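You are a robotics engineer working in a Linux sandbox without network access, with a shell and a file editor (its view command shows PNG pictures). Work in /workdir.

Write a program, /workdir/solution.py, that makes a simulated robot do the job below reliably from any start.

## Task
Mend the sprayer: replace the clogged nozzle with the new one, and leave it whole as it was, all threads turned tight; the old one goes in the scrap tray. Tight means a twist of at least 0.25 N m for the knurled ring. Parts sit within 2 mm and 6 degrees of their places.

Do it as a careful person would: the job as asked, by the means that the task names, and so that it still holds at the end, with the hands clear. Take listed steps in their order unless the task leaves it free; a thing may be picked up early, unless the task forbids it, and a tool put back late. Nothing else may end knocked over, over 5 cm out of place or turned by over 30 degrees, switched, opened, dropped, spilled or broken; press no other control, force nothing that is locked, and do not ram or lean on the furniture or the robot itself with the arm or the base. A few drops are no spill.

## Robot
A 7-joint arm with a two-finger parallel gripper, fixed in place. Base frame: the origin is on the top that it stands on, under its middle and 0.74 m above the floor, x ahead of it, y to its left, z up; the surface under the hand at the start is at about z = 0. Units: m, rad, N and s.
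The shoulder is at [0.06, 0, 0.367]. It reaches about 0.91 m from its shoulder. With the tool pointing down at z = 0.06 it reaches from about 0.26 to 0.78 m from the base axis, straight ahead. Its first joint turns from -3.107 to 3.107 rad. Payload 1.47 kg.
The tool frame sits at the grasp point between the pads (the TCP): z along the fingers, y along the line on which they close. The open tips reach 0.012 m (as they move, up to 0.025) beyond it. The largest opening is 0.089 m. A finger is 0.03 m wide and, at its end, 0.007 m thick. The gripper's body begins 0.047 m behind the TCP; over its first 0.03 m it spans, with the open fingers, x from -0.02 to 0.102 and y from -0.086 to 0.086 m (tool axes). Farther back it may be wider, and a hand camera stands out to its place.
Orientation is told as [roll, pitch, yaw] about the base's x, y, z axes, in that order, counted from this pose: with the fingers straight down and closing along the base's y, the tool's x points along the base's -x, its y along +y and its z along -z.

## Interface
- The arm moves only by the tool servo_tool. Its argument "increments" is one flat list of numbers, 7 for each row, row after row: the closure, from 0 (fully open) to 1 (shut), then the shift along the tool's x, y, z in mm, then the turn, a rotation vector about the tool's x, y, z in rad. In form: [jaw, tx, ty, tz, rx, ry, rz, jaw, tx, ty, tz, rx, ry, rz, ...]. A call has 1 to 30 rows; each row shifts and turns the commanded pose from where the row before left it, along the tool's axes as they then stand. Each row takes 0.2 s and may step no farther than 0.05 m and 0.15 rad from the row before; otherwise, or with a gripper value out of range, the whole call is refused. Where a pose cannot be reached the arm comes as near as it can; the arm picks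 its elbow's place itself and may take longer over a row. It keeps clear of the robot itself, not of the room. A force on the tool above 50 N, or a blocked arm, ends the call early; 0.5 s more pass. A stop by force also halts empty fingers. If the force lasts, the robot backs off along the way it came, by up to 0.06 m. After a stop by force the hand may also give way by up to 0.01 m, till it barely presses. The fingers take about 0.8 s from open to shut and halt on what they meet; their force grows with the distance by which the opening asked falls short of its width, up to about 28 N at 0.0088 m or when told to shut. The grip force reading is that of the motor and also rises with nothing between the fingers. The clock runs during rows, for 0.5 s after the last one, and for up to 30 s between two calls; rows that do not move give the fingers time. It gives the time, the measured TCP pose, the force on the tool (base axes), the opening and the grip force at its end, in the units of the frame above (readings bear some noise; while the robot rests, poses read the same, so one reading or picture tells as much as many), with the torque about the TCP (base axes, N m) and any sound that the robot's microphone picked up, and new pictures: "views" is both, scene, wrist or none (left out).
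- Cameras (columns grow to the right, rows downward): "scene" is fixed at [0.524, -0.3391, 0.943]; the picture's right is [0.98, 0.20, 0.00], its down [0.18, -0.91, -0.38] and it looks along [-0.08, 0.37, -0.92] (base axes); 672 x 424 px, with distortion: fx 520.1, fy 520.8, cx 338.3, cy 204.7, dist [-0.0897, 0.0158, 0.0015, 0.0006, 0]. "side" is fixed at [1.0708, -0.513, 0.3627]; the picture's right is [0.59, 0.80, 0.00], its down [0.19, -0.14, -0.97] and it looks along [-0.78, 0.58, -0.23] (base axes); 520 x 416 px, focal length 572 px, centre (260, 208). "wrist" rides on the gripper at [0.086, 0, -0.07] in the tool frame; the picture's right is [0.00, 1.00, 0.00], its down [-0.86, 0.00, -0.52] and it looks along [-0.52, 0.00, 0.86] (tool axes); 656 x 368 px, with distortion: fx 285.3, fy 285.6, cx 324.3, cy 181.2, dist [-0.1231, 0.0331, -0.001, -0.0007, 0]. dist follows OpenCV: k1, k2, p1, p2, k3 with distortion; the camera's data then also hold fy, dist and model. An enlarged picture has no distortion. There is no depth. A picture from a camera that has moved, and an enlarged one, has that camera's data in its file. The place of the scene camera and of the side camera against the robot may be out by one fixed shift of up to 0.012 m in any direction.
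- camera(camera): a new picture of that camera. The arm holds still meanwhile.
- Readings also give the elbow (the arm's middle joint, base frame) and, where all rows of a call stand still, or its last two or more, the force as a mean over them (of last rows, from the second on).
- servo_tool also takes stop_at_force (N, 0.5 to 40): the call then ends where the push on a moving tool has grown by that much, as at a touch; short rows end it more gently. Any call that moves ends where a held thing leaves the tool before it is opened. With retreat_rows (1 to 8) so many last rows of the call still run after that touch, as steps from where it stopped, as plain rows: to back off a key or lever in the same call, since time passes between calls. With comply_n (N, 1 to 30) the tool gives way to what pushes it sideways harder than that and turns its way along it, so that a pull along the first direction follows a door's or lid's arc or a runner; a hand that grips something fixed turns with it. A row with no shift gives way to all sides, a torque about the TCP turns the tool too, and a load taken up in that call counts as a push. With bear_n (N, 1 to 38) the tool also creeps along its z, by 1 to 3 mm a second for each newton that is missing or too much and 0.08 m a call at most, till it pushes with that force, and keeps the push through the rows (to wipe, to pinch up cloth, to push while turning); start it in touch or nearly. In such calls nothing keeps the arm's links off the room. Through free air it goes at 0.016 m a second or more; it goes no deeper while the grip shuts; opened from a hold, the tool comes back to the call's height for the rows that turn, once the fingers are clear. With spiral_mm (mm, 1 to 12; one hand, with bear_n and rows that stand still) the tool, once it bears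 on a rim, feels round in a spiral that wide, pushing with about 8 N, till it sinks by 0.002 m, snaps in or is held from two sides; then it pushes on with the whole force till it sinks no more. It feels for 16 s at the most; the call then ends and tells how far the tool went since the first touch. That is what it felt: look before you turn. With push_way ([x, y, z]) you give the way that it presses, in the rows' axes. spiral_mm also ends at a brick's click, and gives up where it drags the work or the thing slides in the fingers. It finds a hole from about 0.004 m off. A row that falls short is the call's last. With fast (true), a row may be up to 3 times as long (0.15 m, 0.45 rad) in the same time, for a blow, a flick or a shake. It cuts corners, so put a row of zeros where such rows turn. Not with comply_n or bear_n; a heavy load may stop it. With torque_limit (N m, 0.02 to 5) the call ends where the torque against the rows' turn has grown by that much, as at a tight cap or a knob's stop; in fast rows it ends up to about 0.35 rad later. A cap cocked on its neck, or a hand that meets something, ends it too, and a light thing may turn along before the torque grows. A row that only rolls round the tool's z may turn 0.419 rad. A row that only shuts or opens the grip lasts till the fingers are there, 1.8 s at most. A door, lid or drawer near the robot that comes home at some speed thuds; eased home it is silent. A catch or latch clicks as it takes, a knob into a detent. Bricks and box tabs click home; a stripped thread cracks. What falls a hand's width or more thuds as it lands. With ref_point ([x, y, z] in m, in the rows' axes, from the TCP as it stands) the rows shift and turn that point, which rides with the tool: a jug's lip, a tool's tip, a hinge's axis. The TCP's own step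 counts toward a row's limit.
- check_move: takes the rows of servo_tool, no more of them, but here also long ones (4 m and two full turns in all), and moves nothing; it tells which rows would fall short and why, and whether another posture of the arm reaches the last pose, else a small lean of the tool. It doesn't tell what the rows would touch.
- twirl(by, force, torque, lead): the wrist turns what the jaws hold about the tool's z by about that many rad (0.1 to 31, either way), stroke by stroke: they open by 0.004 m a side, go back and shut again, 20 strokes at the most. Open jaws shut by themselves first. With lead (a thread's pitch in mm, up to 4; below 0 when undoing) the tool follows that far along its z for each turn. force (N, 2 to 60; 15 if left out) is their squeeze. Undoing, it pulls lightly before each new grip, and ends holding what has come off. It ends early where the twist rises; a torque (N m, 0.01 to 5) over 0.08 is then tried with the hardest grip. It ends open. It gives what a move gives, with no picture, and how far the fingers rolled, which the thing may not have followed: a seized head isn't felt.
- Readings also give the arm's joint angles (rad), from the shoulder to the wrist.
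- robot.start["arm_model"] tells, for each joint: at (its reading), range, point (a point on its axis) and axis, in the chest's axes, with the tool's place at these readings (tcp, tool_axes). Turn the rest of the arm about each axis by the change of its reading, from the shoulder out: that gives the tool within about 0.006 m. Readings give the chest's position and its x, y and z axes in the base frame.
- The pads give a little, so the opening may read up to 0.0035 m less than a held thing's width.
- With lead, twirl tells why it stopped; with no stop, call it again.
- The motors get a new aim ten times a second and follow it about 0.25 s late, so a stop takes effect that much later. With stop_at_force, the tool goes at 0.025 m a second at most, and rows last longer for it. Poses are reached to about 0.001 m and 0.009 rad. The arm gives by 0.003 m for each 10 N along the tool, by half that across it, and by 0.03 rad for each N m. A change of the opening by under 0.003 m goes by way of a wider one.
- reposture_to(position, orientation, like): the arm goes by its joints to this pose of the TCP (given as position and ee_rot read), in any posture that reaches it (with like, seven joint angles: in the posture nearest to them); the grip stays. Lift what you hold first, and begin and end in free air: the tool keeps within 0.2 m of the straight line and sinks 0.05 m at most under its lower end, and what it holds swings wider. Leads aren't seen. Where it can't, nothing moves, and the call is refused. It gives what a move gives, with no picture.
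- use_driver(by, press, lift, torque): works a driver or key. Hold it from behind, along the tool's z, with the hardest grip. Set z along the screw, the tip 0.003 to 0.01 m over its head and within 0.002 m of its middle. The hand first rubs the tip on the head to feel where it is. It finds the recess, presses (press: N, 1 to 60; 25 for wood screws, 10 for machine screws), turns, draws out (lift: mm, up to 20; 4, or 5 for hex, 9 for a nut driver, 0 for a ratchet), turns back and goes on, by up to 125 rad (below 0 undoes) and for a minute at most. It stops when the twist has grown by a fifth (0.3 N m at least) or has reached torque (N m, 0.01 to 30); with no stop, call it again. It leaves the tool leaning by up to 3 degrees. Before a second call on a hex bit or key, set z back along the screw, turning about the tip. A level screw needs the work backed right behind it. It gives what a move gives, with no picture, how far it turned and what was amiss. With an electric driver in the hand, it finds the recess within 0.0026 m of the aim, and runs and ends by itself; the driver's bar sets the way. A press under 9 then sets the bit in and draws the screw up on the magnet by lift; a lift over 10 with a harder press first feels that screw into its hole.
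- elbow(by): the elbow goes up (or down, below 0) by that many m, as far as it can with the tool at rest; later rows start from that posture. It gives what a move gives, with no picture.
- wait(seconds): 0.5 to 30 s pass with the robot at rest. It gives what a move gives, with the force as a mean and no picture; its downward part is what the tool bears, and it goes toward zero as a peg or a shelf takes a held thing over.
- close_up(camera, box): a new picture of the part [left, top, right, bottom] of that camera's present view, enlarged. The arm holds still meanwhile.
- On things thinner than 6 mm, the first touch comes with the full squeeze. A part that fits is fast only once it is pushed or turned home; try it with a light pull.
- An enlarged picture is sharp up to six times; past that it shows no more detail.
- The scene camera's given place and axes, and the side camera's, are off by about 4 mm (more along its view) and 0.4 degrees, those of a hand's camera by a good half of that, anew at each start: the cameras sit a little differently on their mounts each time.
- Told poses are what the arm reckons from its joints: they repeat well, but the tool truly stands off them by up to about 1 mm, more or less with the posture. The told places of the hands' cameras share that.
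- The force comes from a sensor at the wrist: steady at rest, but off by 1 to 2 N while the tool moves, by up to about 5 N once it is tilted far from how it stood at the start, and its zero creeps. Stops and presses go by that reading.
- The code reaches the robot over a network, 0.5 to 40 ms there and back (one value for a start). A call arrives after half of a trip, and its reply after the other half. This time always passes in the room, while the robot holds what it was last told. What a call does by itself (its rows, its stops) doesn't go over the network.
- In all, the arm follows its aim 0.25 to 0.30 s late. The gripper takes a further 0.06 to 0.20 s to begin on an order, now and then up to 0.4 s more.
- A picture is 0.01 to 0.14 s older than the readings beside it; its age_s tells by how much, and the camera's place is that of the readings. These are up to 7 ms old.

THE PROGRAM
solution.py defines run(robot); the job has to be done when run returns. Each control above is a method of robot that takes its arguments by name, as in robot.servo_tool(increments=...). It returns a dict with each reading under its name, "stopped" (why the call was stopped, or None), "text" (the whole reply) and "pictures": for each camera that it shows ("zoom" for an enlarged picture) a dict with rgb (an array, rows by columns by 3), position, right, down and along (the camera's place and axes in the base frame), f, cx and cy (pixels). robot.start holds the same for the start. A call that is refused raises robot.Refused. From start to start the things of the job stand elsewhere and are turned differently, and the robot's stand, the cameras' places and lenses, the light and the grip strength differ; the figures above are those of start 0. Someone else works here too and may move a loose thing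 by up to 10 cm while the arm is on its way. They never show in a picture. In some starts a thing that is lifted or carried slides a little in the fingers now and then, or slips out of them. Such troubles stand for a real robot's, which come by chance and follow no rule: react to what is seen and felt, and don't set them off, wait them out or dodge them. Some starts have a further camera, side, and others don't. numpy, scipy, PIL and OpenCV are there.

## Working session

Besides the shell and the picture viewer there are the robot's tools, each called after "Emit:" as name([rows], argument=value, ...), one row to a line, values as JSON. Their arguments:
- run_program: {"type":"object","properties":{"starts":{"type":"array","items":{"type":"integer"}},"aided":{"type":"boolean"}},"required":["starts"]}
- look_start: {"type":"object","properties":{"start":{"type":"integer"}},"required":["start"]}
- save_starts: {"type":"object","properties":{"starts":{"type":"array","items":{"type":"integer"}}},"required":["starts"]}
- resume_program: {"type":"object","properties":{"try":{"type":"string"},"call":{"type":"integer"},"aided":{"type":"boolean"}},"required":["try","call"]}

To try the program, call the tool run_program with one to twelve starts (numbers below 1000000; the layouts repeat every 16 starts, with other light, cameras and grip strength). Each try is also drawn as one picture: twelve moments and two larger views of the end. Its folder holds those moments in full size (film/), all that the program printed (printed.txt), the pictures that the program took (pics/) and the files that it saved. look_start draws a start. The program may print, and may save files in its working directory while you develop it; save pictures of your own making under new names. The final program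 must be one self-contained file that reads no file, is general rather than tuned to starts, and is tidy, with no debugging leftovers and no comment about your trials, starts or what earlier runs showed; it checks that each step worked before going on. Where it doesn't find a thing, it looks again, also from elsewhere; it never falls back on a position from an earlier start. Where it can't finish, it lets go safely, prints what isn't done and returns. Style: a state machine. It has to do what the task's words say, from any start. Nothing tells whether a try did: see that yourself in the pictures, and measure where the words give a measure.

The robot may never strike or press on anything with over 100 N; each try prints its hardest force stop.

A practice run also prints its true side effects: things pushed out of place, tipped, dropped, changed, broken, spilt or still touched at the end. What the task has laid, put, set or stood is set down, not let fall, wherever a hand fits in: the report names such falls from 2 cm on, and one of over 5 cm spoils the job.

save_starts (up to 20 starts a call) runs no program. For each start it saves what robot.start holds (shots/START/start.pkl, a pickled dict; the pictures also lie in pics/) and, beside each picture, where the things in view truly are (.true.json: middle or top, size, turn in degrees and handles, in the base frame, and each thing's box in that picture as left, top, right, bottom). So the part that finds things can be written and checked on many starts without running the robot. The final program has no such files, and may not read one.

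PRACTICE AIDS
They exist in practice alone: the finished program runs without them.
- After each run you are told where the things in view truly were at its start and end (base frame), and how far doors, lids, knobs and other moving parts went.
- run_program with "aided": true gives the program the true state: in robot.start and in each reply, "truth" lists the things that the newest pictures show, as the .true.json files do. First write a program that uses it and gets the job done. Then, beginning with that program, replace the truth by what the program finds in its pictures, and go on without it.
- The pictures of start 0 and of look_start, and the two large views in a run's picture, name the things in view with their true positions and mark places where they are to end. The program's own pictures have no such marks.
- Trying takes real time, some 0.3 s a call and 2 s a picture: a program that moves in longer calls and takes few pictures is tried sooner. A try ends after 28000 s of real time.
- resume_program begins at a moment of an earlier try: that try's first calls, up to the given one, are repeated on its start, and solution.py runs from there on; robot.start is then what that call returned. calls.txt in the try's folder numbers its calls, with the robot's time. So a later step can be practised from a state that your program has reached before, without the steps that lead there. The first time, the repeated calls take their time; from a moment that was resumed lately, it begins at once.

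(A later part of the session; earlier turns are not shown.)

```bash
cd /workdir; cat src/30_vision.py src/40_arm.py
```

```text
# ---------------------------------------------------------------- pictures

CAMERA_MOUNT = Pose([0.0856, 0.0, -0.0707], [[0, -0.8558, -0.5172], [1, 0, 0], [0, -0.5172, 0.8558]])
EDGE_CONTRAST = 1.6
# Each colour as it differs from the table's: log(red / green), log(blue / green), log(brightness).
SWATCHES = np.array([
    (TABLE, 0, 0, 0), (TABLE, 0, 0, -0.8), (WHITE, 0.16, 0.07, 0.35), (GREY, 0.13, 0.12, -0.45),
    (DARK, 0.1, 0.08, -1.6), (DARK, -0.12, 0.12, -1.4), (BROWN, 0.48, -0.24, -1.3), (BRASS, 0.42, -0.85, -0.8),
    (BRASS, 0.25, -0.45, 0.4), (RED, 0.65, 0.05, -0.1), (RED, 1.0, 0.03, -1.3), (BLUE, -0.3, 0.5, -0.5)])
TONE_WEIGHTS = np.array([1, 1, 0.15], np.float32)


def tone(rgb):
    red, green, blue = np.moveaxis(np.log(cv2.GaussianBlur(rgb, (0, 0), 0.8) + 8), -1, 0)
    return np.stack([red - green, blue - green, (red + green + blue) / 3], -1)


def table_tone(views):
    """The table's colour in this light: the greenest of the large, well-lit surfaces."""
    tones = np.concatenate([tone(view.rgb)[::4, ::4].reshape(-1, 3) for view in views])
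    tones = tones[tones[:, 2] > np.percentile(tones[:, 2], 35)]
    middle = np.median(tones[np.argsort(tones[:, 0] + tones[:, 1])[:len(tones) // 4]], 0)
    for _ in range(3):
        middle = np.median(tones[np.linalg.norm((tones - middle)[:, :2], axis=1) < 0.06], 0)
    return middle


class View:
    """A picture of the hand camera, with the hand's place and the camera's mount."""

    def __init__(self, picture, tcp, opening, mount):
        rgb = np.ascontiguousarray(picture["rgb"][..., :3])
        self.f, self.centre = picture["f"], np.array([picture["cx"], picture["cy"]], float)
        if picture.get("dist") is not None:
            plain = np.array([[self.f, 0, self.centre[0]], [0, self.f, self.centre[1]], [0, 0, 1]])
            lens = plain.copy()
            lens[1, 1] = picture.get("fy", self.f)
            rgb = cv2.undistort(rgb, lens, np.array(picture["dist"], float), None, plain)
        self.rgb = rgb.astype(np.float32)
        self.size = np.array(rgb.shape[1::-1])
        self.image = 60 * np.log(cv2.GaussianBlur(self.rgb, (0, 0), 0.9) + 25)
        axes = np.c_[picture["right"], picture["down"], picture["along"]]
        self.tool = Pose(tcp, Rotation.from_matrix(axes @ CAMERA_MOUNT.R.T).as_matrix())
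        self.fingers = (Shape(blocks=finger_blocks(opening, 1.0), spacing=20), self.tool)
        self.camera = self.tool * mount
        self.colours = None

    def project(self, points):
        q = self.camera.local(points)
        return self.f * q[..., :2] / np.maximum(q[..., 2:], 0.005) + self.centre

    def ray(self, pixel):
        return unit(self.camera.R @ [*(pixel - self.centre) / self.f, 1])

    def at_height(self, pixel, z):
        ray = self.ray(pixel)
        return self.camera.p + ray * (z - self.camera.p[2]) / min(ray[2], -0.001)

    def scale(self, point):
        """Pixels per metre at a point."""
        return self.f / max(self.camera.local(point)[2], 0.02)

    def cover(self, shape, pose):
        """The pixels that a shape covers; bores count as filled."""
        mask = np.zeros(self.size[::-1], np.uint8)
        for piece in [shape.points] if len(shape.profile) else shape.blocks:
            if self.camera.local(pose(piece))[:, 2].max() > 0:
                cv2.fillConvexPoly(mask, cv2.convexHull(self.project(pose(piece)).round().astype(np.int32)), 1)
        return mask.astype(bool)

    def name_colours(self, table):
        tones = tone(self.rgb) - table
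        apart = [np.square((tones - swatch) * TONE_WEIGHTS).sum(-1) for swatch in SWATCHES[:, 1:].astype(np.float32)]
        self.colours = SWATCHES[:, 0].astype(np.uint8)[np.argmin(apart, 0)]
        self.blank(*self.fingers)

    def blank(self, shape, pose):
        self.colours[self.cover(shape, pose)] = UNKNOWN

    def colour_at(self, points):
        column, row = np.moveaxis(self.project(points).round().astype(int) + 1, -1, 0)
        framed = np.pad(self.colours, 1, constant_values=UNKNOWN)
        return framed[row.clip(0, self.size[1] + 1), column.clip(0, self.size[0] + 1)]

    def sees(self, points, others=()):
        """Which points lie in the picture and are hidden neither by the fingers nor by the others."""
        pixels = self.project(points)
        seen = (pixels > 3).all(1) & (pixels < self.size - 4).all(1)
        for shape, pose in (self.fingers, *others):
            seen[seen] = ~shape.hides(pose.local(points[seen]), pose.local(self.camera.p))
        return seen

    def outline(self, shape, pose, others=()):
        """The visible edge points of a shape: in its own frame, in the picture, and their normals there."""
        edges = shape.edges(pose.local(self.camera.p))
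        edges = edges[self.sees(pose(edges[:, 0]), [(shape, pose), *others])]
        pixels = self.project(pose(edges[:, 0]))
        along = unit(self.project(pose(edges[:, 0] + CELL * edges[:, 1])) - pixels)
        return edges[:, 0], pixels, along[:, ::-1] * [1, -1]

    def nearest_edges(self, pixels, normals, reach):
        """For each pixel, the offset along its normal to a clear edge, and that edge's clearness (0 to 1)."""
        steps = np.arange(-math.ceil(reach) - 2.0, math.ceil(reach) + 2.5)
        line = pixels[:, None] + steps[None, :, None] * normals[:, None]
        aside = 1.5 * (normals[:, ::-1] * [1, -1])[:, None]
        left, middle, right = (cv2.remap(self.image, (line + k * aside).astype(np.float32), None,
                                         cv2.INTER_LINEAR, borderMode=cv2.BORDER_REPLICATE) for k in (-1, 0, 1))
        mean = (left + middle + right) / 3
        across = np.linalg.norm(mean[:, 2:] - mean[:, :-2], axis=2) / 2
        along = np.linalg.norm(right - left, axis=2)[:, 2:-2] / 3
        before, peak, after = across[:, :-2], across[:, 1:-1], across[:, 2:]
        clear = clearness(peak, along) * ((peak >= before) & (peak > after))
        offset = steps[2:-2] + 0.5 * (before - after) / np.minimum(before - 2 * peak + after, -1e-6)
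        best = np.argmax(clear * peak ** 0.15 * np.exp(-(steps[2:-2] / reach) ** 2), axis=1)
        rows = np.arange(len(pixels))
        return np.clip(offset[rows, best], -reach - 1, reach + 1), clear[rows, best]

    def edge_maps(self, count, shrink):
        """How clear an edge runs near each place, for so many directions, on a coarser grid."""
        image = cv2.GaussianBlur(self.image, (0, 0), 1.0)
        dy, dx = np.gradient(image, axis=(0, 1))
        slopes = [np.linalg.norm(math.cos(a) * dx + math.sin(a) * dy, axis=2) for a in all_round(count) / 2]
        near = np.ones((2 * shrink + 1,) * 2, np.uint8)
        return [cv2.dilate(clearness(across, slopes[k - count // 2]), near)[::shrink, ::shrink]
                for k, across in enumerate(slopes)]


def clearness(across, along):
    excess = np.maximum(across - 1.5 * along, 0) ** 2
    return excess / (excess + EDGE_CONTRAST ** 2)


def fit(views, arrange, spread, others=(), reaches=(8, 5, 3, 2, 2)):
    """Adjusts numbers until the edges of a model lie on those of the pictures.

    arrange(numbers) gives the model as (shape, pose) pairs, and may set the views' cameras.
    spread is how far each number is expected to lie from zero; others only hide the model.
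    Returns the numbers and the share of the model's edges borne out by the worst of the pictures.
    """
    spread = np.array(spread, float)
    numbers = np.zeros(len(spread))
    for reach in reaches:
        model = arrange(numbers)
        matches = []
        for view, (k, (shape, pose)) in itertools.product(views, enumerate(model)):
            points, pixels, normals = view.outline(shape, pose, [*model[:k], *model[k + 1:], *others])
            if len(points) >= 12:
                offset, clear = view.nearest_edges(pixels, normals, reach)
                matches.append((view, k, points, normals, pixels + offset[:, None] * normals, clear))
        if not matches:
            return numbers, 0.0

        def misses(values):
            placed = arrange(values)
            return np.concatenate([((view.project(placed[k][1](points)) - found) * normals).sum(1)
                                   for view, k, points, normals, found, _ in matches])

        clear = np.concatenate([match[5] for match in matches])
        miss = misses(numbers)
        slope = np.stack([(misses(numbers + nudge) - miss) / 1e-3 for nudge in np.diag(spread * 1e-3)], 1)
        step = np.zeros(len(spread))
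        for width in (reach, 0.6 * reach, 0.4 * reach, 0.4 * reach):
            weight = clear / (1 + ((miss + slope @ step) / width) ** 2) ** 2 / (6 * reach)
            step = -np.linalg.solve((slope.T * weight) @ slope + np.eye(len(spread)),
                                    slope.T @ (weight * miss) + numbers / spread)
        numbers = numbers + step * spread
    arrange(numbers)
    borne_out = clear * np.exp(-((miss + slope @ step) / 1.6) ** 2)
    owner = np.concatenate([[views.index(match[0])] * len(match[2]) for match in matches])
    return numbers, min(borne_out[owner == k].sum() / ((owner == k).sum() + 1e-6) for k in range(len(views)))


def refine(views, shape, pose, others=(), shift=(0.003, 0.003, 0.003), tilt=0.1, reaches=(12, 8, 5, 3, 2, 2)):
    """Fits a shape's pose; shift (base axes) and tilt tell how far out it may be."""
    def placed(numbers):
        return (pose * Pose(shape.middle, turn(numbers[3:])) * Pose(-shape.middle)).shifted(numbers[:3])

    spread = np.maximum([*shift, tilt, tilt, 0.2 if shape.blocks else 0], 1e-6)
    numbers, support = fit(views, lambda n: [(shape, placed(n))], spread, others, reaches)
    return placed(numbers), support


def agreement(views, pattern, places):
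    """How well the colours in the views agree with a pattern, for each place (x, y, yaw)."""
    x, y, yaw = places.T[:, :, None]
    score = np.ones(len(places))
    for colours, points in pattern:
        px, py, pz = points.T
        world = np.stack([x + np.cos(yaw) * px - np.sin(yaw) * py, y + np.sin(yaw) * px + np.cos(yaw) * py,
                          pz + 0 * x], -1)
        found = np.stack([view.colour_at(world) for view in views])
        score *= np.isin(found, colours).sum((0, 2)) / ((found != UNKNOWN).sum((0, 2)) + 0.2 * len(points))
    return score ** (1 / len(pattern))


GRID_STEP = 0.01
GRID = np.mgrid[-0.1:1.0:GRID_STEP, -0.9:0.9:GRID_STEP].transpose(1, 2, 0)


def locate(views, fixture):
    """Searches the whole table for a fixture's colours; gives its pose, or None."""
    places = np.c_[GRID.reshape(-1, 2), np.zeros(GRID[..., 0].size)]
    places = places[agreement(views, fixture.pattern[:1], places) > 0.15]
    offsets = np.c_[np.zeros((24, 2)), all_round(24)]
    steps = np.array(list(itertools.product((-1, 0, 1), repeat=3))) * [0.006, 0.006, 0.1]
    for shrink in (1, 0.7, 0.5, 0.3, 0.2):
        places = (places[:, None] + offsets).reshape(-1, 3)
        score = agreement(views, fixture.pattern, places)
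        places, offsets = places[np.argsort(-score)[:30]], steps * shrink
    if score.max(initial=0) < 0.6:
        return None
    x, y, yaw = places[0]
    pose = on_table(x, y, yaw)
    best = max(views, key=lambda view: np.count_nonzero(view.colour_at(pose(fixture.shape.points)) != UNKNOWN))
    return refine([best], fixture.shape, pose, shift=(0.004, 0.004, 0), tilt=0, reaches=(8, 6, 4, 3, 2))[0]


def patches(view, part, others):
    """Where the view shows patches of the part's colour and about its size, apart from the others."""
    mask = np.isin(view.colours, part.colours)
    for shape, pose in others:
        mask &= ~cv2.dilate(view.cover(shape, pose).astype(np.uint8), np.ones((5, 5), np.uint8)).astype(bool)
    mask = cv2.morphologyEx(mask.astype(np.uint8), cv2.MORPH_OPEN, np.ones((3, 3), np.uint8))
    _, _, stats, middles = cv2.connectedComponentsWithStats(mask)
    for (_, _, width, height, area), middle in zip(stats[1:], middles[1:]):
        point = view.at_height(middle, part.shape.middle[2])
        size = 2 * part.shape.radius * view.scale(point)
        if area > 0.03 * size ** 2 and max(width, height) < 1.5 * size:
            yield point, area / size ** 2


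def colour_share(view, part, pose):
    seen = view.colours[view.cover(part.shape, pose)]
    return np.isin(seen, part.colours).sum() / (np.count_nonzero(seen != UNKNOWN) + 1)


def best_matches(view, part, poses, count):
    """Slides the outline of each pose over the picture; gives the best few, moved to where they match."""
    shrink, directions, border = 4, 12, 100
    own_colour = cv2.blur(np.isin(view.colours, part.colours).astype(np.float32), (41, 41))[::shrink, ::shrink]
    maps = [np.pad(edges, border) for edges in view.edge_maps(directions, shrink)]
    rows, columns = own_colour.shape
    matches = []
    for pose in poses:
        middle = pose(part.shape.middle)
        _, pixels, normals = view.outline(part.shape, pose)
        offsets = ((pixels - view.project(middle)) / shrink).round().astype(int).clip(-border, border) + border
        ways = (np.arctan2(normals[:, 1], normals[:, 0]) / math.pi * directions).round().astype(int) % directions
        score = sum(maps[way][v:v + rows, u:u + columns] for (u, v), way in zip(offsets, ways)) / (len(ways) + 20)
        score = score + 0.2 * cv2.dilate(own_colour, np.ones((21, 21), np.uint8))
        pixel = shrink * np.array(np.unravel_index(score.argmax(), score.shape)[::-1])
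        matches.append((score.max(), pose.shifted(view.at_height(pixel, middle[2]) - middle)))
    return [pose for _, pose in sorted(matches, key=lambda match: -match[0])[:count]]


def meeting_point(views, points):
    """Where the views' lines of sight through the points come nearest, and by how much they miss."""
    rays = [unit(point - view.camera.p) for view, point in zip(views, points)]
    across = [np.eye(3) - np.outer(ray, ray) for ray in rays]
    meeting = np.linalg.lstsq(sum(across), sum(a @ p for a, p in zip(across, points)), rcond=None)[0]
    return meeting, sum(length(a @ (meeting - p)) for a, p in zip(across, points))


# ---------------------------------------------------------------- the arm and its camera

SHOULDER = np.array([0.06, 0.0])
FINGERS_DOWN = np.diag([1.0, -1.0, -1.0])
FULL_OPENING = 0.089
MAX_SPIN, MAX_TWIST = 2.6, 0.6


def reach_of(point):
    return length(point[:2] - SHOULDER)


def bearing_of(point):
    x, y = point[:2] - SHOULDER
    return math.atan2(y, x)


def to_polar(pose):
    """A hand's pose as the arm sees it: reach, bearing, height, lean (sideways, inward) and spin."""
    R = turn_z(-bearing_of(pose.p)) @ pose.R
    lean = shortest_turn(-UP, R[:, 2])
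    return np.array([reach_of(pose.p), bearing_of(pose.p), pose.p[2], *turn_of(lean)[:2], Pose(R=lean.T @ R).yaw])


def from_polar(reach, bearing, height, sideways=0.0, inward=0.0, spin=0.0):
    place = SHOULDER + reach * np.array([math.cos(bearing), math.sin(bearing)])
    return Pose([*place, height], turn_z(bearing) @ turn([sideways, inward, 0]) @ turn_z(spin) @ FINGERS_DOWN)


def trace(route, step=0.03, swing=0.14):
    """The poses along a route of polar places, at most step and swing apart."""
    poses = [from_polar(*route[0])]
    for a, b in zip(route, route[1:]):
        change = b - a
        way = length([change[0], max(a[0], b[0]) * change[1], change[2]])
        count = math.ceil(max(way / step, (abs(change[1]) + length(change[3:])) / swing) - 1e-6)
        poses += [from_polar(*(a + change * k / count)) for k in range(1, count + 1)]
    return poses


class Arm:
    """Moves the hand. The motors take aims in steps of 1 mm and half a degree, so the aim is kept apart
    from the measured pose, and is only corrected for what such steps cannot explain."""

    POSE_STEP = np.array([0.6 * MM] * 3 + [0.005] * 3)

    def __init__(self, robot):
        self.robot, self.reply, self.jaw = robot, robot.start, 0.0
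        self.aim = self.pose

    @property
    def pose(self):
        turned = Rotation.from_euler("xyz", self.reply["ee_rot"]).as_matrix()
        return Pose(self.reply["position"], turned @ np.diag([-1.0, 1.0, -1.0]))

    @property
    def polar(self):
        place, last_joint = to_polar(self.aim), self.reply["joint angles"][6]
        place[5] = wrap(place[5] + last_joint) - last_joint
        return place

    @property
    def opening(self):
        return self.reply["opening"]

    @property
    def is_holding(self):
        return self.opening > 0.005 and self.reply["finger_force"] > 5

    @property
    def is_twisted(self):
        """With the upper arm turned about its own axis, small moves of the hand take wide swings of the joints."""
        return abs(self.reply["joint angles"][2]) > MAX_TWIST

    def near(self, pose):
        """The polar place of a pose that is reached without winding the wrist."""
        place, spin = to_polar(pose), self.polar[5]
        place[5] = spin + wrap(place[5] - spin)
        return place

    def _note(self, aim):
        off = aim.inverse() * self.pose
        off = np.r_[off.p, turn_of(off.R)]
        drift = np.where(abs(off) > 2 * self.POSE_STEP, off, off - 0.75 * off.clip(-self.POSE_STEP, self.POSE_STEP))
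        self.aim = aim * Pose(drift[:3], turn(drift[3:]))

    def _rows(self, poses):
        steps = [a.inverse() * b for a, b in zip(poses, poses[1:])]
        return [[self.jaw, *step.p / MM, *turn_of(step.R)] for step in steps]

    def _servo(self, poses, rests, **options):
        """Runs through the poses and rests for some rows; tells whether something stopped the hand."""
        held = self.is_holding and self.jaw == 1
        rows = self._rows(poses + poses[-1:] * rests)
        for first in range(0, len(rows), 30):
            self.reply = self.robot.servo_tool(increments=np.ravel(rows[first:first + 30]).tolist(), **options)
            if self.reply["stopped"] or (held and not self.is_holding):
                break
        self._note(poses[-1])
        if held and not self.is_holding:
            raise Trouble("the part slipped out of the fingers")
        return bool(self.reply["stopped"])

    def can_follow(self, route):
        rows = self._rows(trace([self.polar, *route], 0.12, 0.7))[:30]
        return not rows or "would fall short" not in self.robot.check_move(increments=np.ravel(rows).tolist())

    def follow(self, route, step=0.03):
        """Goes through free air, by way of the polar places."""
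        if self._servo(trace([self.polar, *route], step), 1):
            raise Trouble(f"the arm was stopped: {self.reply['stopped']}")
        if length(self.pose.p - from_polar(*route[-1]).p) > 0.01:
            raise Trouble("the arm fell short of its aim")

    def go(self, pose, step=0.02):
        self.follow([self.near(pose)], step)

    def settle(self, pose):
        """Goes to the pose as nearly as the motors allow."""
        for _ in range(4):
            self.go(pose)
            off = pose.inverse() * self.pose
            if length(off.p[:2]) < 0.6 * MM and abs(off.p[2]) < 0.8 * MM and length(turn_of(off.R)) < 0.008:
                break

    def feel(self, pose, force, step=0.004):
        """Goes slowly toward the pose; tells whether the hand met something on the way."""
        return self._servo(trace([self.polar, self.near(pose)], step), 1, stop_at_force=force)

    def untwist(self):
        """Takes the plain posture for the present pose, if the arm can; the hand strays meanwhile."""
        joints, place = self.reply["joint angles"], self.polar
        plain = [place[1], 0, 0, joints[3], 0, joints[5], -place[5]]
        with contextlib.suppress(self.robot.Refused):
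            self.reply = self.robot.reposture_to(position=self.reply["position"], orientation=self.reply["ee_rot"],
                                                 like=[float(angle) for angle in plain])
        self._note(self.aim)

    def unload(self):
        """Rises by as much as the arm has given under its push."""
        push = self.reply["contact_force"][2]
        if push > 2:
            self.go(self.aim.shifted(min(push, 12) * 0.25 * MM * UP))

    def bear(self, force, **options):
        """Presses along the fingers for a while."""
        self._servo([self.aim], 12, bear_n=force, **options)

    def open_to(self, opening, unless_within=0.0):
        jaw = float(np.clip(1 - opening / FULL_OPENING, 0, 1))
        if abs(jaw - self.jaw) * FULL_OPENING > unless_within:
            self.jaw = jaw
            self._servo([self.aim], 3)

    def screw_down(self, torque):
        """Turns the ring down its thread for a while; gives the reason why it stopped, if any."""
        self.reply = self.robot.twirl(by=31, force=20, torque=torque, lead=THREAD_PITCH / MM)
        self.jaw = 1.0 if self.is_holding else 1 - self.opening / FULL_OPENING
        self._note(Pose(self.aim.p, self.pose.R))
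        return self.reply["stopped"]


class Camera:
    """The hand camera."""

    def __init__(self, robot, arm):
        self.robot, self.arm = robot, arm
        self.mount, self.table = CAMERA_MOUNT, None
        self.lens = robot.start["pictures"]["wrist"]

    def _view(self, picture):
        view = View(picture, self.arm.pose.p, self.arm.opening, self.mount)
        if self.table is not None:
            view.name_colours(self.table)
        return view

    def look(self):
        return self._view(self.robot.camera(camera="wrist")["pictures"]["wrist"])

    def look_at(self, point, span=0.125):
        """An enlarged picture, span wide at the point."""
        size = np.array(self.lens["rgb"].shape[1::-1])
        q = (self.arm.pose * self.mount).local(point)
        scale = self.lens["f"] / max(q[2], 0.05)
        half = size / 2 * min(1, span * scale / size[0])
        middle = np.clip(q[:2] * scale + [self.lens["cx"], self.lens["cy"]], half, size - half)
        box = np.r_[middle - half, middle + half].round().astype(int).tolist()
        return self._view(self.robot.close_up(camera="wrist", box=box)["pictures"]["zoom"])
```

```bash
cd /workdir; cat src/50_bench.py src/60_scout.py
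```

```text
# ---------------------------------------------------------------- planning

FINGER_ROOM, TIGHT_ROOM = 0.012, 0.006
STAND_OFF, HIGH_UP = 0.06, 0.38
MAX_LEAN, CAMERA_LOW_LEAN = 60 * DEG, 42 * DEG
FOREARM = np.array([0.64, 0.0, -0.77])
NEAREST_WRIST = 0.138
# Where a slanting hand may take a part on its pads: (from their middle, from their tips), best first.
PAD_PLACES = MM * np.array([(0, 8), (0, 5), (-5, 5), (5, 5), (-7, 5), (7, 5), (-9, 4), (9, 4)])


@dataclass
class Hold:
    """A part between the fingers: its pose in the hand's frame, and how wide it is there."""
    part: Part
    pose: Pose
    width: float
    is_straight: bool


def lean_of(hand):
    return angle_between(hand.axis, -UP)


def forearm_in(hand):
    """The way that the forearm points, in the hand's frame; it comes steeply down from the elbow."""
    return hand.R.T @ turn_z(bearing_of(hand.p)) @ FOREARM


def wrist_of(hand):
    """The hand's frame without the turn of the last joint."""
    x, y, _ = forearm_in(hand)
    return hand.spun(math.atan2(y, x))


def is_comfortable(hand):
    """The hand takes neither elbow nor wrist to a stop, and does not lean far the way the forearm points."""
    x, y, z = forearm_in(hand)
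    return (lean_of(hand) < (MAX_LEAN + DEG if z < 0.79 else 31 * DEG)
            and max(abs(math.atan2(y, x)), abs(to_polar(hand)[5])) < MAX_SPIN
            and reach_of(wrist_of(hand)(WRIST_CENTRE)) > NEAREST_WRIST)


def lowest_tip(hand, opening):
    corners = [(x, y, tip_reach(opening)) for x in (-0.015, 0.015) for y in (-opening / 2 - 0.007, opening / 2 + 0.007)]
    return hand(corners)[:, 2].min()


def set_downs(hold):
    """The tilts from which a held part comes to rest, each with the hand's pose for a part at the origin."""
    part, fingers = hold.part, hold.pose.R[2]
    tilts = (0, part.rocks / 2, part.rocks, part.lying, part.lying + 0.3, math.pi)
    for tilt, side in itertools.product(tilts, (0, math.pi)):
        hand = resting(part.shape, 0, 0, tilt, spin=side - math.atan2(fingers[1], fingers[0])) * hold.pose.inverse()
        hand = hand.shifted(UP * max(0, 2 * MM - lowest_tip(hand, hold.width)))
        if lean_of(hand) < MAX_LEAN and hand(hand_shape(round(hold.width, 3)).points)[:, 2].min() > 1.5 * MM:
            yield tilt, hand


def placings(hold, spot):
    """Ways to set a held part down at a spot, as (cost, hand). Upright is cheapest, except for scrap.

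    A part that cannot be stood up yet is laid so that a hand pointing along the spot's x takes it by its top.
    """
    for (tilt, hand), heading in itertools.product(set_downs(hold), all_round(24)):
        work_left = 3 * tilt + (abs(heading - math.pi) if hold.part.rocks < tilt < math.pi else 0)
        yield lean_of(hand) + (0 if hold.part is OLD_NOZZLE else work_left), spot.spun(heading) * hand


def slanting_grips(part, pose):
    """Hand poses that take the part by its waist, from all sides."""
    width = 2 * part.shape.high[0]
    floor = pose(part.shape.points)[:, 2].min()
    upward = pose.R.T @ UP
    level = pose.spun(math.atan2(upward[1], upward[0]))
    for side in map(level.spun, all_round(24)):
        if abs(side.R[2, 1]) > math.sin(31 * DEG):
            continue
        for pitch in np.arange(-4, 5) / 4 * MAX_LEAN:
            slant = math.atan2(side.R[2, 0], side.R[2, 2]) + pitch
            waist = side * Pose(part.waist * UP, turn_y(slant) @ FINGERS_DOWN)
            hands = (waist * Pose([-x, 0, depth - tip_reach(width)]) for x, depth in PAD_PLACES)
            hand = next((hand for hand in hands if lowest_tip(hand, width) > floor + 1.5 * MM), None)
            if hand and is_comfortable(hand):
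                yield hand


def straight_grips(part, pose):
    """Ways to take a part from right above, as (cost, hand, hold)."""
    for angle in all_round(24):
        hand = pose.spun(angle) * Pose(part.grip * UP, FINGERS_DOWN)
        yield 0.0, hand, Hold(part, hand.inverse() * pose, part.width, True)


def pinches(part, pose):
    """Ways to take a part across any width, for when it lies hard by something else."""
    for angle, x in itertools.product(all_round(12), (0, -8 * MM, 8 * MM)):
        hand = Pose(middle_of(part, pose), turn_z(angle) @ FINGERS_DOWN)
        points = hand.local(pose(part.shape.points))
        (_, left, _), (_, right, floor) = points.min(0), points.max(0)
        hand = hand * Pose([x, (left + right) / 2, floor - 2 * MM - tip_reach(0.018)])
        yield 8 + 50 * abs(x), hand, Hold(part, hand.inverse() * pose, right - left, False)


def grips(part, pose):
    """Ways to take a part, as (cost, hand, hold). The nearer to upright it can be set down, the cheaper."""
    if pose.tilt < 25 * DEG:
        yield from straight_grips(part, pose)
    for hand in slanting_grips(part, pose):
        hold = Hold(part, hand.inverse() * pose, 2 * part.shape.high[0], False)
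        tilt, _ = next(set_downs(hold), (2 * math.pi, None))
        yield 1 + 0.5 * lean_of(hand) + (0 if part is OLD_NOZZLE else 2 * tilt), hand, hold
    yield from pinches(part, pose)


class Bench:
    """What stands where, and where there is room."""

    def __init__(self):
        self.poses = {}
        self.room = self.rim = None

    def map_table(self, views):
        cells = np.dstack([GRID, 0 * GRID[..., 0]])
        bare = np.any([view.colour_at(cells) == TABLE for view in views], 0)
        labels = cv2.connectedComponents(bare.astype(np.uint8), connectivity=4)[1]
        bare = labels == np.bincount(labels[bare]).argmax()
        self.room = GRID_STEP * cv2.distanceTransform(bare.astype(np.uint8), cv2.DIST_L2, 5)
        self.rim = ConvexHull(GRID[bare]).equations

    def mark_taken(self, point):
        self.room = np.minimum(self.room, np.linalg.norm(GRID - point[:2], axis=2) - 0.04)

    def is_on_table(self, point):
        return (self.rim @ [*point[:2], 1]).max() < 0

    def seat(self, part):
        return self.poses[SPRAYER].shifted(part.seat * UP)

    def solids(self, but=None):
        solids = [(thing.shape, pose) for thing, pose in self.poses.items() if thing is not but]
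        return [*solids, (BODY, self.poses[SPRAYER]), (BOSS, self.poses[SPRAYER]), (STAND, Pose())]

    def floor_at(self, point, but):
        """The height of whatever is topmost at a place."""
        heights = np.arange(0.5, 150) * MM
        line = np.c_[np.tile(point[:2], (len(heights), 1)), heights]
        filled = np.any([shape.distance(pose.local(line)) < 0 for shape, pose in self.solids(but)], 0)
        return (heights[filled] + 0.5 * MM).max(initial=0.0)

    def gaps(self, hand, opening, hold=None, but=None):
        """The distance from the hand, with what it holds, to each thing; the table's comes last."""
        moving = [(hand_shape(round(opening, 3)), hand), (WRIST, wrist_of(hand))]
        if hold:
            moving.append((hold.part.shape, hand * hold.pose))
        return np.array([min(gap(*mover, *solid) for mover in moving)
                         for solid in [*self.solids(but), (TABLE_TOP, Pose())]])

    def route(self, start, end, opening, hold):
        """Up, across at the lowest safe height, and down; as polar places."""
        def least(hand):
            return self.gaps(hand, opening, hold).min()

        wanted = min(0.02, least(from_polar(*start)), least(from_polar(*end))) - MM
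        for height in max(start[2], end[2]) + np.arange(0, 0.36, 0.025):
            across = [np.r_[place[:2], height, place[3:]] for place in (start, end)]
            if all(least(hand) > wanted for hand in trace(across, 0.02)):
                return [*across, end]
        raise Trouble("there is no free way for the hand")

    def with_room(self, options, spin, but=None):
        """Of (cost, hand, opening, extra), those that fit, as (hand, opening, extra); tight ones cost more."""
        def winding(to):
            return 0.05 * abs(to - spin) + 0.2 * max(0, abs(to) - 1.7)

        waiting = [(cost + winding(to_polar(hand)[5]), k, False, hand, opening, extra)
                   for k, (cost, hand, opening, extra) in enumerate(options) if is_comfortable(hand)]
        heapq.heapify(waiting)
        while waiting:
            cost, k, is_checked, hand, opening, extra = heapq.heappop(waiting)
            if is_checked:
                yield hand, opening, extra
                continue
            gaps = np.min([self.gaps(hand.shifted(-back * hand.axis), opening, but=but)
                           for back in (0, STAND_OFF / 2, STAND_OFF)], 0)
            if gaps.min() > MM:
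                heapq.heappush(waiting, (cost + 60 * (0.012 - gaps[:-1]).clip(0).sum(), k, True, hand, opening, extra))

    def viewpoints(self, point):
        """Hand poses, as (cost, hand), from which the camera sees a point close by."""
        reach, bearing = reach_of(point), bearing_of(point)
        screens = [(BODY, self.poses[SPRAYER]), (LEAFLET, self.poses[LEAFLET_STAND]), (STAND, Pose())]
        around = point + marks([12], [12], 8)
        for rise, spin in itertools.product((0.085, 0.13, 0.2), np.linspace(-2.5, 2.5, 17)):
            hand = from_polar(np.clip(reach, 0.225, 0.68), bearing, point[2] + rise, spin=spin)
            eye = hand(CAMERA_MOUNT.p)
            hidden = np.any([shape.hides(pose.local(around), pose.local(eye)) for shape, pose in screens], 0)
            yield 10 * rise + 2 * hidden.mean(), hand

    def free_spot(self, for_turning):
        """A bare spot near the sprayer; for turning a part over, with room for a hand to swing along its x."""
        spots = np.c_[GRID[::2, ::2].reshape(-1, 2), np.zeros(self.room[::2, ::2].size)]
        room = np.min([self.room[::2, ::2].ravel(),
                       *(shape.distance(pose.local(spots + 0.01 * UP)) for shape, pose in self.solids())], 0)
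        reach = np.linalg.norm(spots[:, :2] - SHOULDER, axis=1)
        cost = np.linalg.norm(spots - self.poses[SPRAYER].p, axis=1) + 4 * (0.085 - room).clip(0)
        usable = (room > 0.035) & (reach > (0.36 if for_turning else 0.27)) & (reach < 0.56)
        swing = [Pose(0.012 * UP, turn_y(lean) @ FINGERS_DOWN) * Pose(-0.018 * UP)
                 for lean in (-MAX_LEAN, 0, CAMERA_LOW_LEAN)] if for_turning else []
        for point, way in itertools.product(spots[usable][np.argsort(cost[usable])], (1.57, -1.57, 1.2, -1.2)):
            spot = on_table(*point[:2], bearing_of(point) + way)
            if all(is_comfortable(spot * hand) and self.gaps(spot * hand, 0.06)[:-1].min() > 0.025 for hand in swing):
                return spot
        raise Trouble("there is no room on the table")


class Mover:
    """Takes the hand from place to place, clear of everything on the bench."""

    def __init__(self, arm, bench):
        self.arm, self.bench, self.hold = arm, bench, None

    def _route(self, hand, opening):
        return self.bench.route(self.arm.polar, to_polar(hand), opening, self.hold)

    def _untwist(self):
        place = self.arm.polar
        self.arm.follow([np.r_[place[:2], HIGH_UP, place[3:]]])
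        self.arm.untwist()
        self.arm.follow([place])

    def travel(self, hand, opening=FULL_OPENING):
        if not self.hold:
            self.arm.open_to(min(opening, self.arm.opening), unless_within=0.004)
        self.arm.follow(self._route(hand, self.hold.width if self.hold else opening))
        if self.arm.is_twisted and lean_of(hand) < 10 * DEG and reach_of(hand.p) < 0.5:
            self._untwist()
        if not self.hold:
            self.arm.open_to(opening, unless_within=0.002)

    def travel_to_best(self, options, back, but=None):
        """Chooses among (cost, hand, opening, extra) and goes to back(hand); gives the hand and the extra."""
        for hand, opening, extra in itertools.islice(self.bench.with_room(options, self.arm.polar[5], but), 40):
            if self.arm.can_follow([*self._route(back(hand), opening), to_polar(hand)]):
                self.travel(back(hand), opening)
                return hand, extra
        raise Trouble("the hand cannot get there")

    def back_off(self):
        self.arm.go(behind(self.arm.aim))

    def rise(self, by=0.15):
        self.arm.go(self.arm.aim.shifted(np.clip(0.3 - self.arm.aim.p[2], 0, by) * UP))

    def take(self, hold):
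        self.hold = hold
        del self.bench.poses[hold.part]

    def let_go(self):
        """Takes the load off the held part, notes where it stands, opens a little and backs off."""
        self.arm.unload()
        self.bench.poses[self.hold.part] = self.arm.pose * self.hold.pose
        self.arm.open_to(self.hold.width + FINGER_ROOM)
        self.hold = None
        self.back_off()

    def clear_out(self):
        """Opens the fingers if they are shut, and backs off unless the hand is high up already."""
        if self.arm.jaw == 1:
            self.arm.open_to(self.arm.opening + FINGER_ROOM)
        if self.arm.aim.p[2] < 0.2:
            self.back_off()


def behind(hand):
    return hand.shifted(-STAND_OFF * hand.axis)


def above(hand):
    return hand.shifted(STAND_OFF * UP)


# ---------------------------------------------------------------- finding things

SURE, LIKELY = 0.5, 0.33
LOOK_OPENING = 0.06
SURVEY_BEARINGS = np.array([0.9, 0.45, 0, -0.45, -0.9])


def upright(pose):
    return Pose(pose.p, shortest_turn(pose.axis, UP) @ pose.R)


def right_way_up(part, pose):
    """A part with equal faces never counts as upside down."""
    if part.has_equal_faces and pose.axis[2] < 0:
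        return pose * Pose(2 * part.shape.middle[2] * UP, turn_y(math.pi))
    return pose


def resting_poses(part, point, floor):
    """The ways in which a part can come to rest at a place."""
    spins = all_round(4) / 2 if part.has_horns else [0]
    rests = [(0, 0), (math.pi, 0), *((part.lying, heading) for heading in all_round(36))]
    return [resting(part.shape, *point[:2], tilt, heading, spin, floor) for tilt, heading in rests for spin in spins]


def recognise(view, part, expected, guesses, others):
    """The part's pose in one view, or None. It is tried where expected first, then each guess anywhere."""
    def judged(pose):
        pose, support = refine([view], part.shape, pose, others, shift=[0.004] * 3, tilt=0.15)
        if part.has_horns and support > LIKELY / 2:
            pose, support = max((refine([view], part.shape, pose.spun(angle), others, reaches=(8, 4, 2))
                                 for angle in wrap(all_round(12) / 2, math.pi)), key=lambda fitted: fitted[1])
        return support * min(1, colour_share(view, part, pose) / 0.15), pose

    found = [judged(expected)]
    if found[0][0] < SURE:
        found += map(judged, best_matches(view, part, [expected, *guesses], 8))
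    score, pose = max(found, key=lambda judgement: judgement[0])
    return pose if score > LIKELY else None


class Scout:
    """Finds things with the hand camera and notes them on the bench."""

    def __init__(self, camera, mover):
        self.camera, self.mover, self.arm, self.bench = camera, mover, mover.arm, mover.bench

    def survey(self, reach=0.40, shift=0.0):
        """Pictures of the whole table, from high above it."""
        self.arm.follow([np.r_[self.arm.polar[:2], 0.42, self.arm.polar[3:]]])
        self.arm.open_to(FULL_OPENING)
        views = []
        for bearing in SURVEY_BEARINGS * math.copysign(1, self.arm.polar[1]) + shift:
            self.arm.follow([np.array([reach, bearing, 0.40, 0, -0.5, 0])])
            views.append(self.camera.look())
        return views

    def note_fixtures(self, views, fixtures):
        """The leaflet comes first, since its pictures would pass for the things themselves."""
        for view in views:
            view.camera = view.tool * self.camera.mount
            view.name_colours(self.camera.table)
        for fixture in (LEAFLET_STAND, *fixtures):
            pose = locate(views, fixture) or self.bench.poses.get(fixture)
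            if pose:
                self.bench.poses[fixture] = pose
            elif fixture is not NOZZLE_BLOCK:
                raise Trouble(f"the {fixture.name} is not to be seen")
            if fixture is LEAFLET_STAND:
                for view in views:
                    view.blank(LEAFLET, pose)

    def calibrate(self):
        """Looks at the sprayer from all sides, to learn its exact place and how the camera is mounted."""
        guess = self.bench.poses[SPRAYER]
        place = max(reach_of(guess.p), 0.225), bearing_of(guess.p)
        views = []
        for height, spin in ((0.3, 0), (0.2, 1.3), (0.2, 2.5), (0.165, 0.6), (0.2, 0), (0.2, -1.3), (0.2, -2.5),
                             (0.165, -1.9)):
            self.mover.travel(from_polar(*place, height, spin=spin))
            views.append(self.camera.look_at(guess.p + 0.06 * UP, 0.32) if height > 0.25 else
                         self.camera.look_at(guess.p + 0.115 * UP))

        def mount(n):
            return CAMERA_MOUNT * Pose(n[:3], turn(n[3:6]))

        def model(n):
            for view in views:
                view.camera = view.tool * mount(n)
            sprayer = guess.shifted([*n[6:8], 0]).spun(n[8])
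            return [(PLATE, sprayer), (RING, sprayer.shifted(RING_HOME * UP)),
                    (CAP, sprayer.shifted([*n[9:11], AIR_CAP.seat]).spun(n[11]))]

        spread = [0.003] * 3 + [0.005] * 3 + [0.004, 0.004, 0.05, 0.0005, 0.0005, 0.05]
        numbers, support = fit(views, model, spread, [(BODY, guess)], (32, 24, 20, 16, 12, 8, 5, 3, 2, 2))
        if support < 0.25:
            raise Trouble("the sprayer does not look as expected")
        self.camera.mount = mount(numbers)
        for thing, (_, pose) in zip((SPRAYER, KNURLED_RING, AIR_CAP), model(numbers)):
            self.bench.poses[thing] = pose

    def sightings(self, views, part):
        """Places on the table where the views show the part's colour, the largest patch first."""
        alike = [(thing.shape, pose) for thing, pose in self.bench.poses.items()
                 if thing is not part and set(thing.colours) & set(part.colours)]
        alike += [(shape, self.bench.poses[SPRAYER]) for shape in (BODY, BOSS)]
        found = sorted((patch for view in views for patch in patches(view, part, alike)), key=lambda patch: -patch[1])
        return [point for point, _ in found if self.bench.is_on_table(point)]

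    def leads(self, part, last):
        """Places at which to look for a part that is no longer where it was, from near to far."""
        self.mover.travel(from_polar(np.clip(reach_of(last) - 0.03, 0.33, 0.55), bearing_of(last), 0.32, inward=-0.4))
        yield from sorted(self.sightings([self.camera.look()], part), key=lambda point: length(point - last))[:4]
        sprayer = self.bench.poses[SPRAYER]
        yield sprayer.p + 0.125 * UP
        views = self.survey()
        self.note_fixtures(views, (SCRAP_TRAY, NOZZLE_BLOCK))
        yield from self.sightings(views, part)[:12]
        yield from sprayer(np.r_[marks([0], [45], 25), marks([52], [32], 25)])
        yield from self.bench.poses[SCRAP_TRAY](marks([35], [22], 15))

    def _close_view(self, part, point, other=None):
        """A close picture of a point, from another side than the other picture."""
        options = [(cost, hand, LOOK_OPENING, None) for cost, hand in self.bench.viewpoints(point)
                   if other is None or 1.1 < abs(wrap(hand.yaw - other.tool.yaw)) < 2.3]
        self.mover.travel_to_best(options, lambda hand: hand, but=part)
        return self.camera.look_at(point)

    def _measure_at(self, part, expected):
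        """The part's pose from two close pictures that agree, or None if it is not there."""
        others, seat = self.bench.solids(part), self.bench.seat(part)
        views, poses = [], []
        for _ in range(5):
            point = middle_of(part, expected)
            views = [*views[-1:], self._close_view(part, point, *views[-1:])]
            guesses = resting_poses(part, point, self.bench.floor_at(point, part))
            if length((point - seat.p)[:2]) < 0.06:
                guesses.append(seat)
            expected = recognise(views[-1], part, expected, guesses, others)
            if expected is None:
                return None
            poses = [*poses[-1:], right_way_up(part, expected)]
            meeting, miss = meeting_point(views, [middle_of(part, pose) for pose in poses])
            if len(views) == 2 and miss < 0.003:
                pose, support = max((refine(views, part.shape, pose.shifted(meeting - middle_of(part, pose)), others)
                                     for pose in poses), key=lambda fitted: fitted[1])
                if support > LIKELY and pose.tilt < 3 * DEG:
                    return refine(views, part.shape, upright(pose), others, tilt=0)[0]
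                if support > LIKELY:
                    return pose
        return None

    def measure(self, part):
        """Finds the part, where it was or else by a search, and notes its exact pose."""
        was = self.bench.poses[part]
        pose, tried = self._measure_at(part, was), []
        leads = self.leads(part, middle_of(part, was))
        while pose is None:
            point = next(leads, None)
            if point is None:
                raise Trouble(f"the {part.name} is not to be found")
            if all(length(point - other) > 0.025 for other in tried) and reach_of(point) < 0.76:
                tried.append(point)
                pose = self._measure_at(part, Pose(point - part.shape.middle))
        if part.has_horns and pose.R[:, 0] @ was.R[:, 0] < 0:
            pose = pose.spun(math.pi)
        self.bench.poses[part] = pose
        return pose

    def between_fingers(self, hold):
        """How the part really lies in the hand's frame, or None if it is not seen there."""
        part, hand = hold.part, self.arm.pose
        expected = hand * hold.pose
        middle = middle_of(part, hold.pose)
        guesses = [hand * Pose(middle, turn_y(pitch)) * Pose(-middle) * hold.pose
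                   for pitch in np.arange(-30, 31, 7.5) * DEG]
        view = self.camera.look_at(middle_of(part, expected), 0.11)
        pose = recognise(view, part, expected, guesses, self.bench.solids(part))
        return pose and hand.inverse() * pose

    def follow_tray(self):
        """Hovers by the tray until two pictures agree on its place."""
        for _ in range(5):
            was = self.bench.poses[SCRAP_TRAY]
            self.mover.travel(from_polar(min(reach_of(was.p), 0.64), bearing_of(was.p), 0.2, spin=1.2))
            view = self.camera.look()
            view.blank(LEAFLET, self.bench.poses[LEAFLET_STAND])
            if self.mover.hold:
                view.blank(self.mover.hold.part.shape, self.arm.pose * self.mover.hold.pose)
            self.bench.poses[SCRAP_TRAY] = locate([view], SCRAP_TRAY) or was
            if self.bench.poses[SCRAP_TRAY] is not was and length(self.bench.poses[SCRAP_TRAY].p - was.p) < 0.008:
                return self.bench.poses[SCRAP_TRAY]
        raise Trouble("the scrap tray is not to be seen")
```

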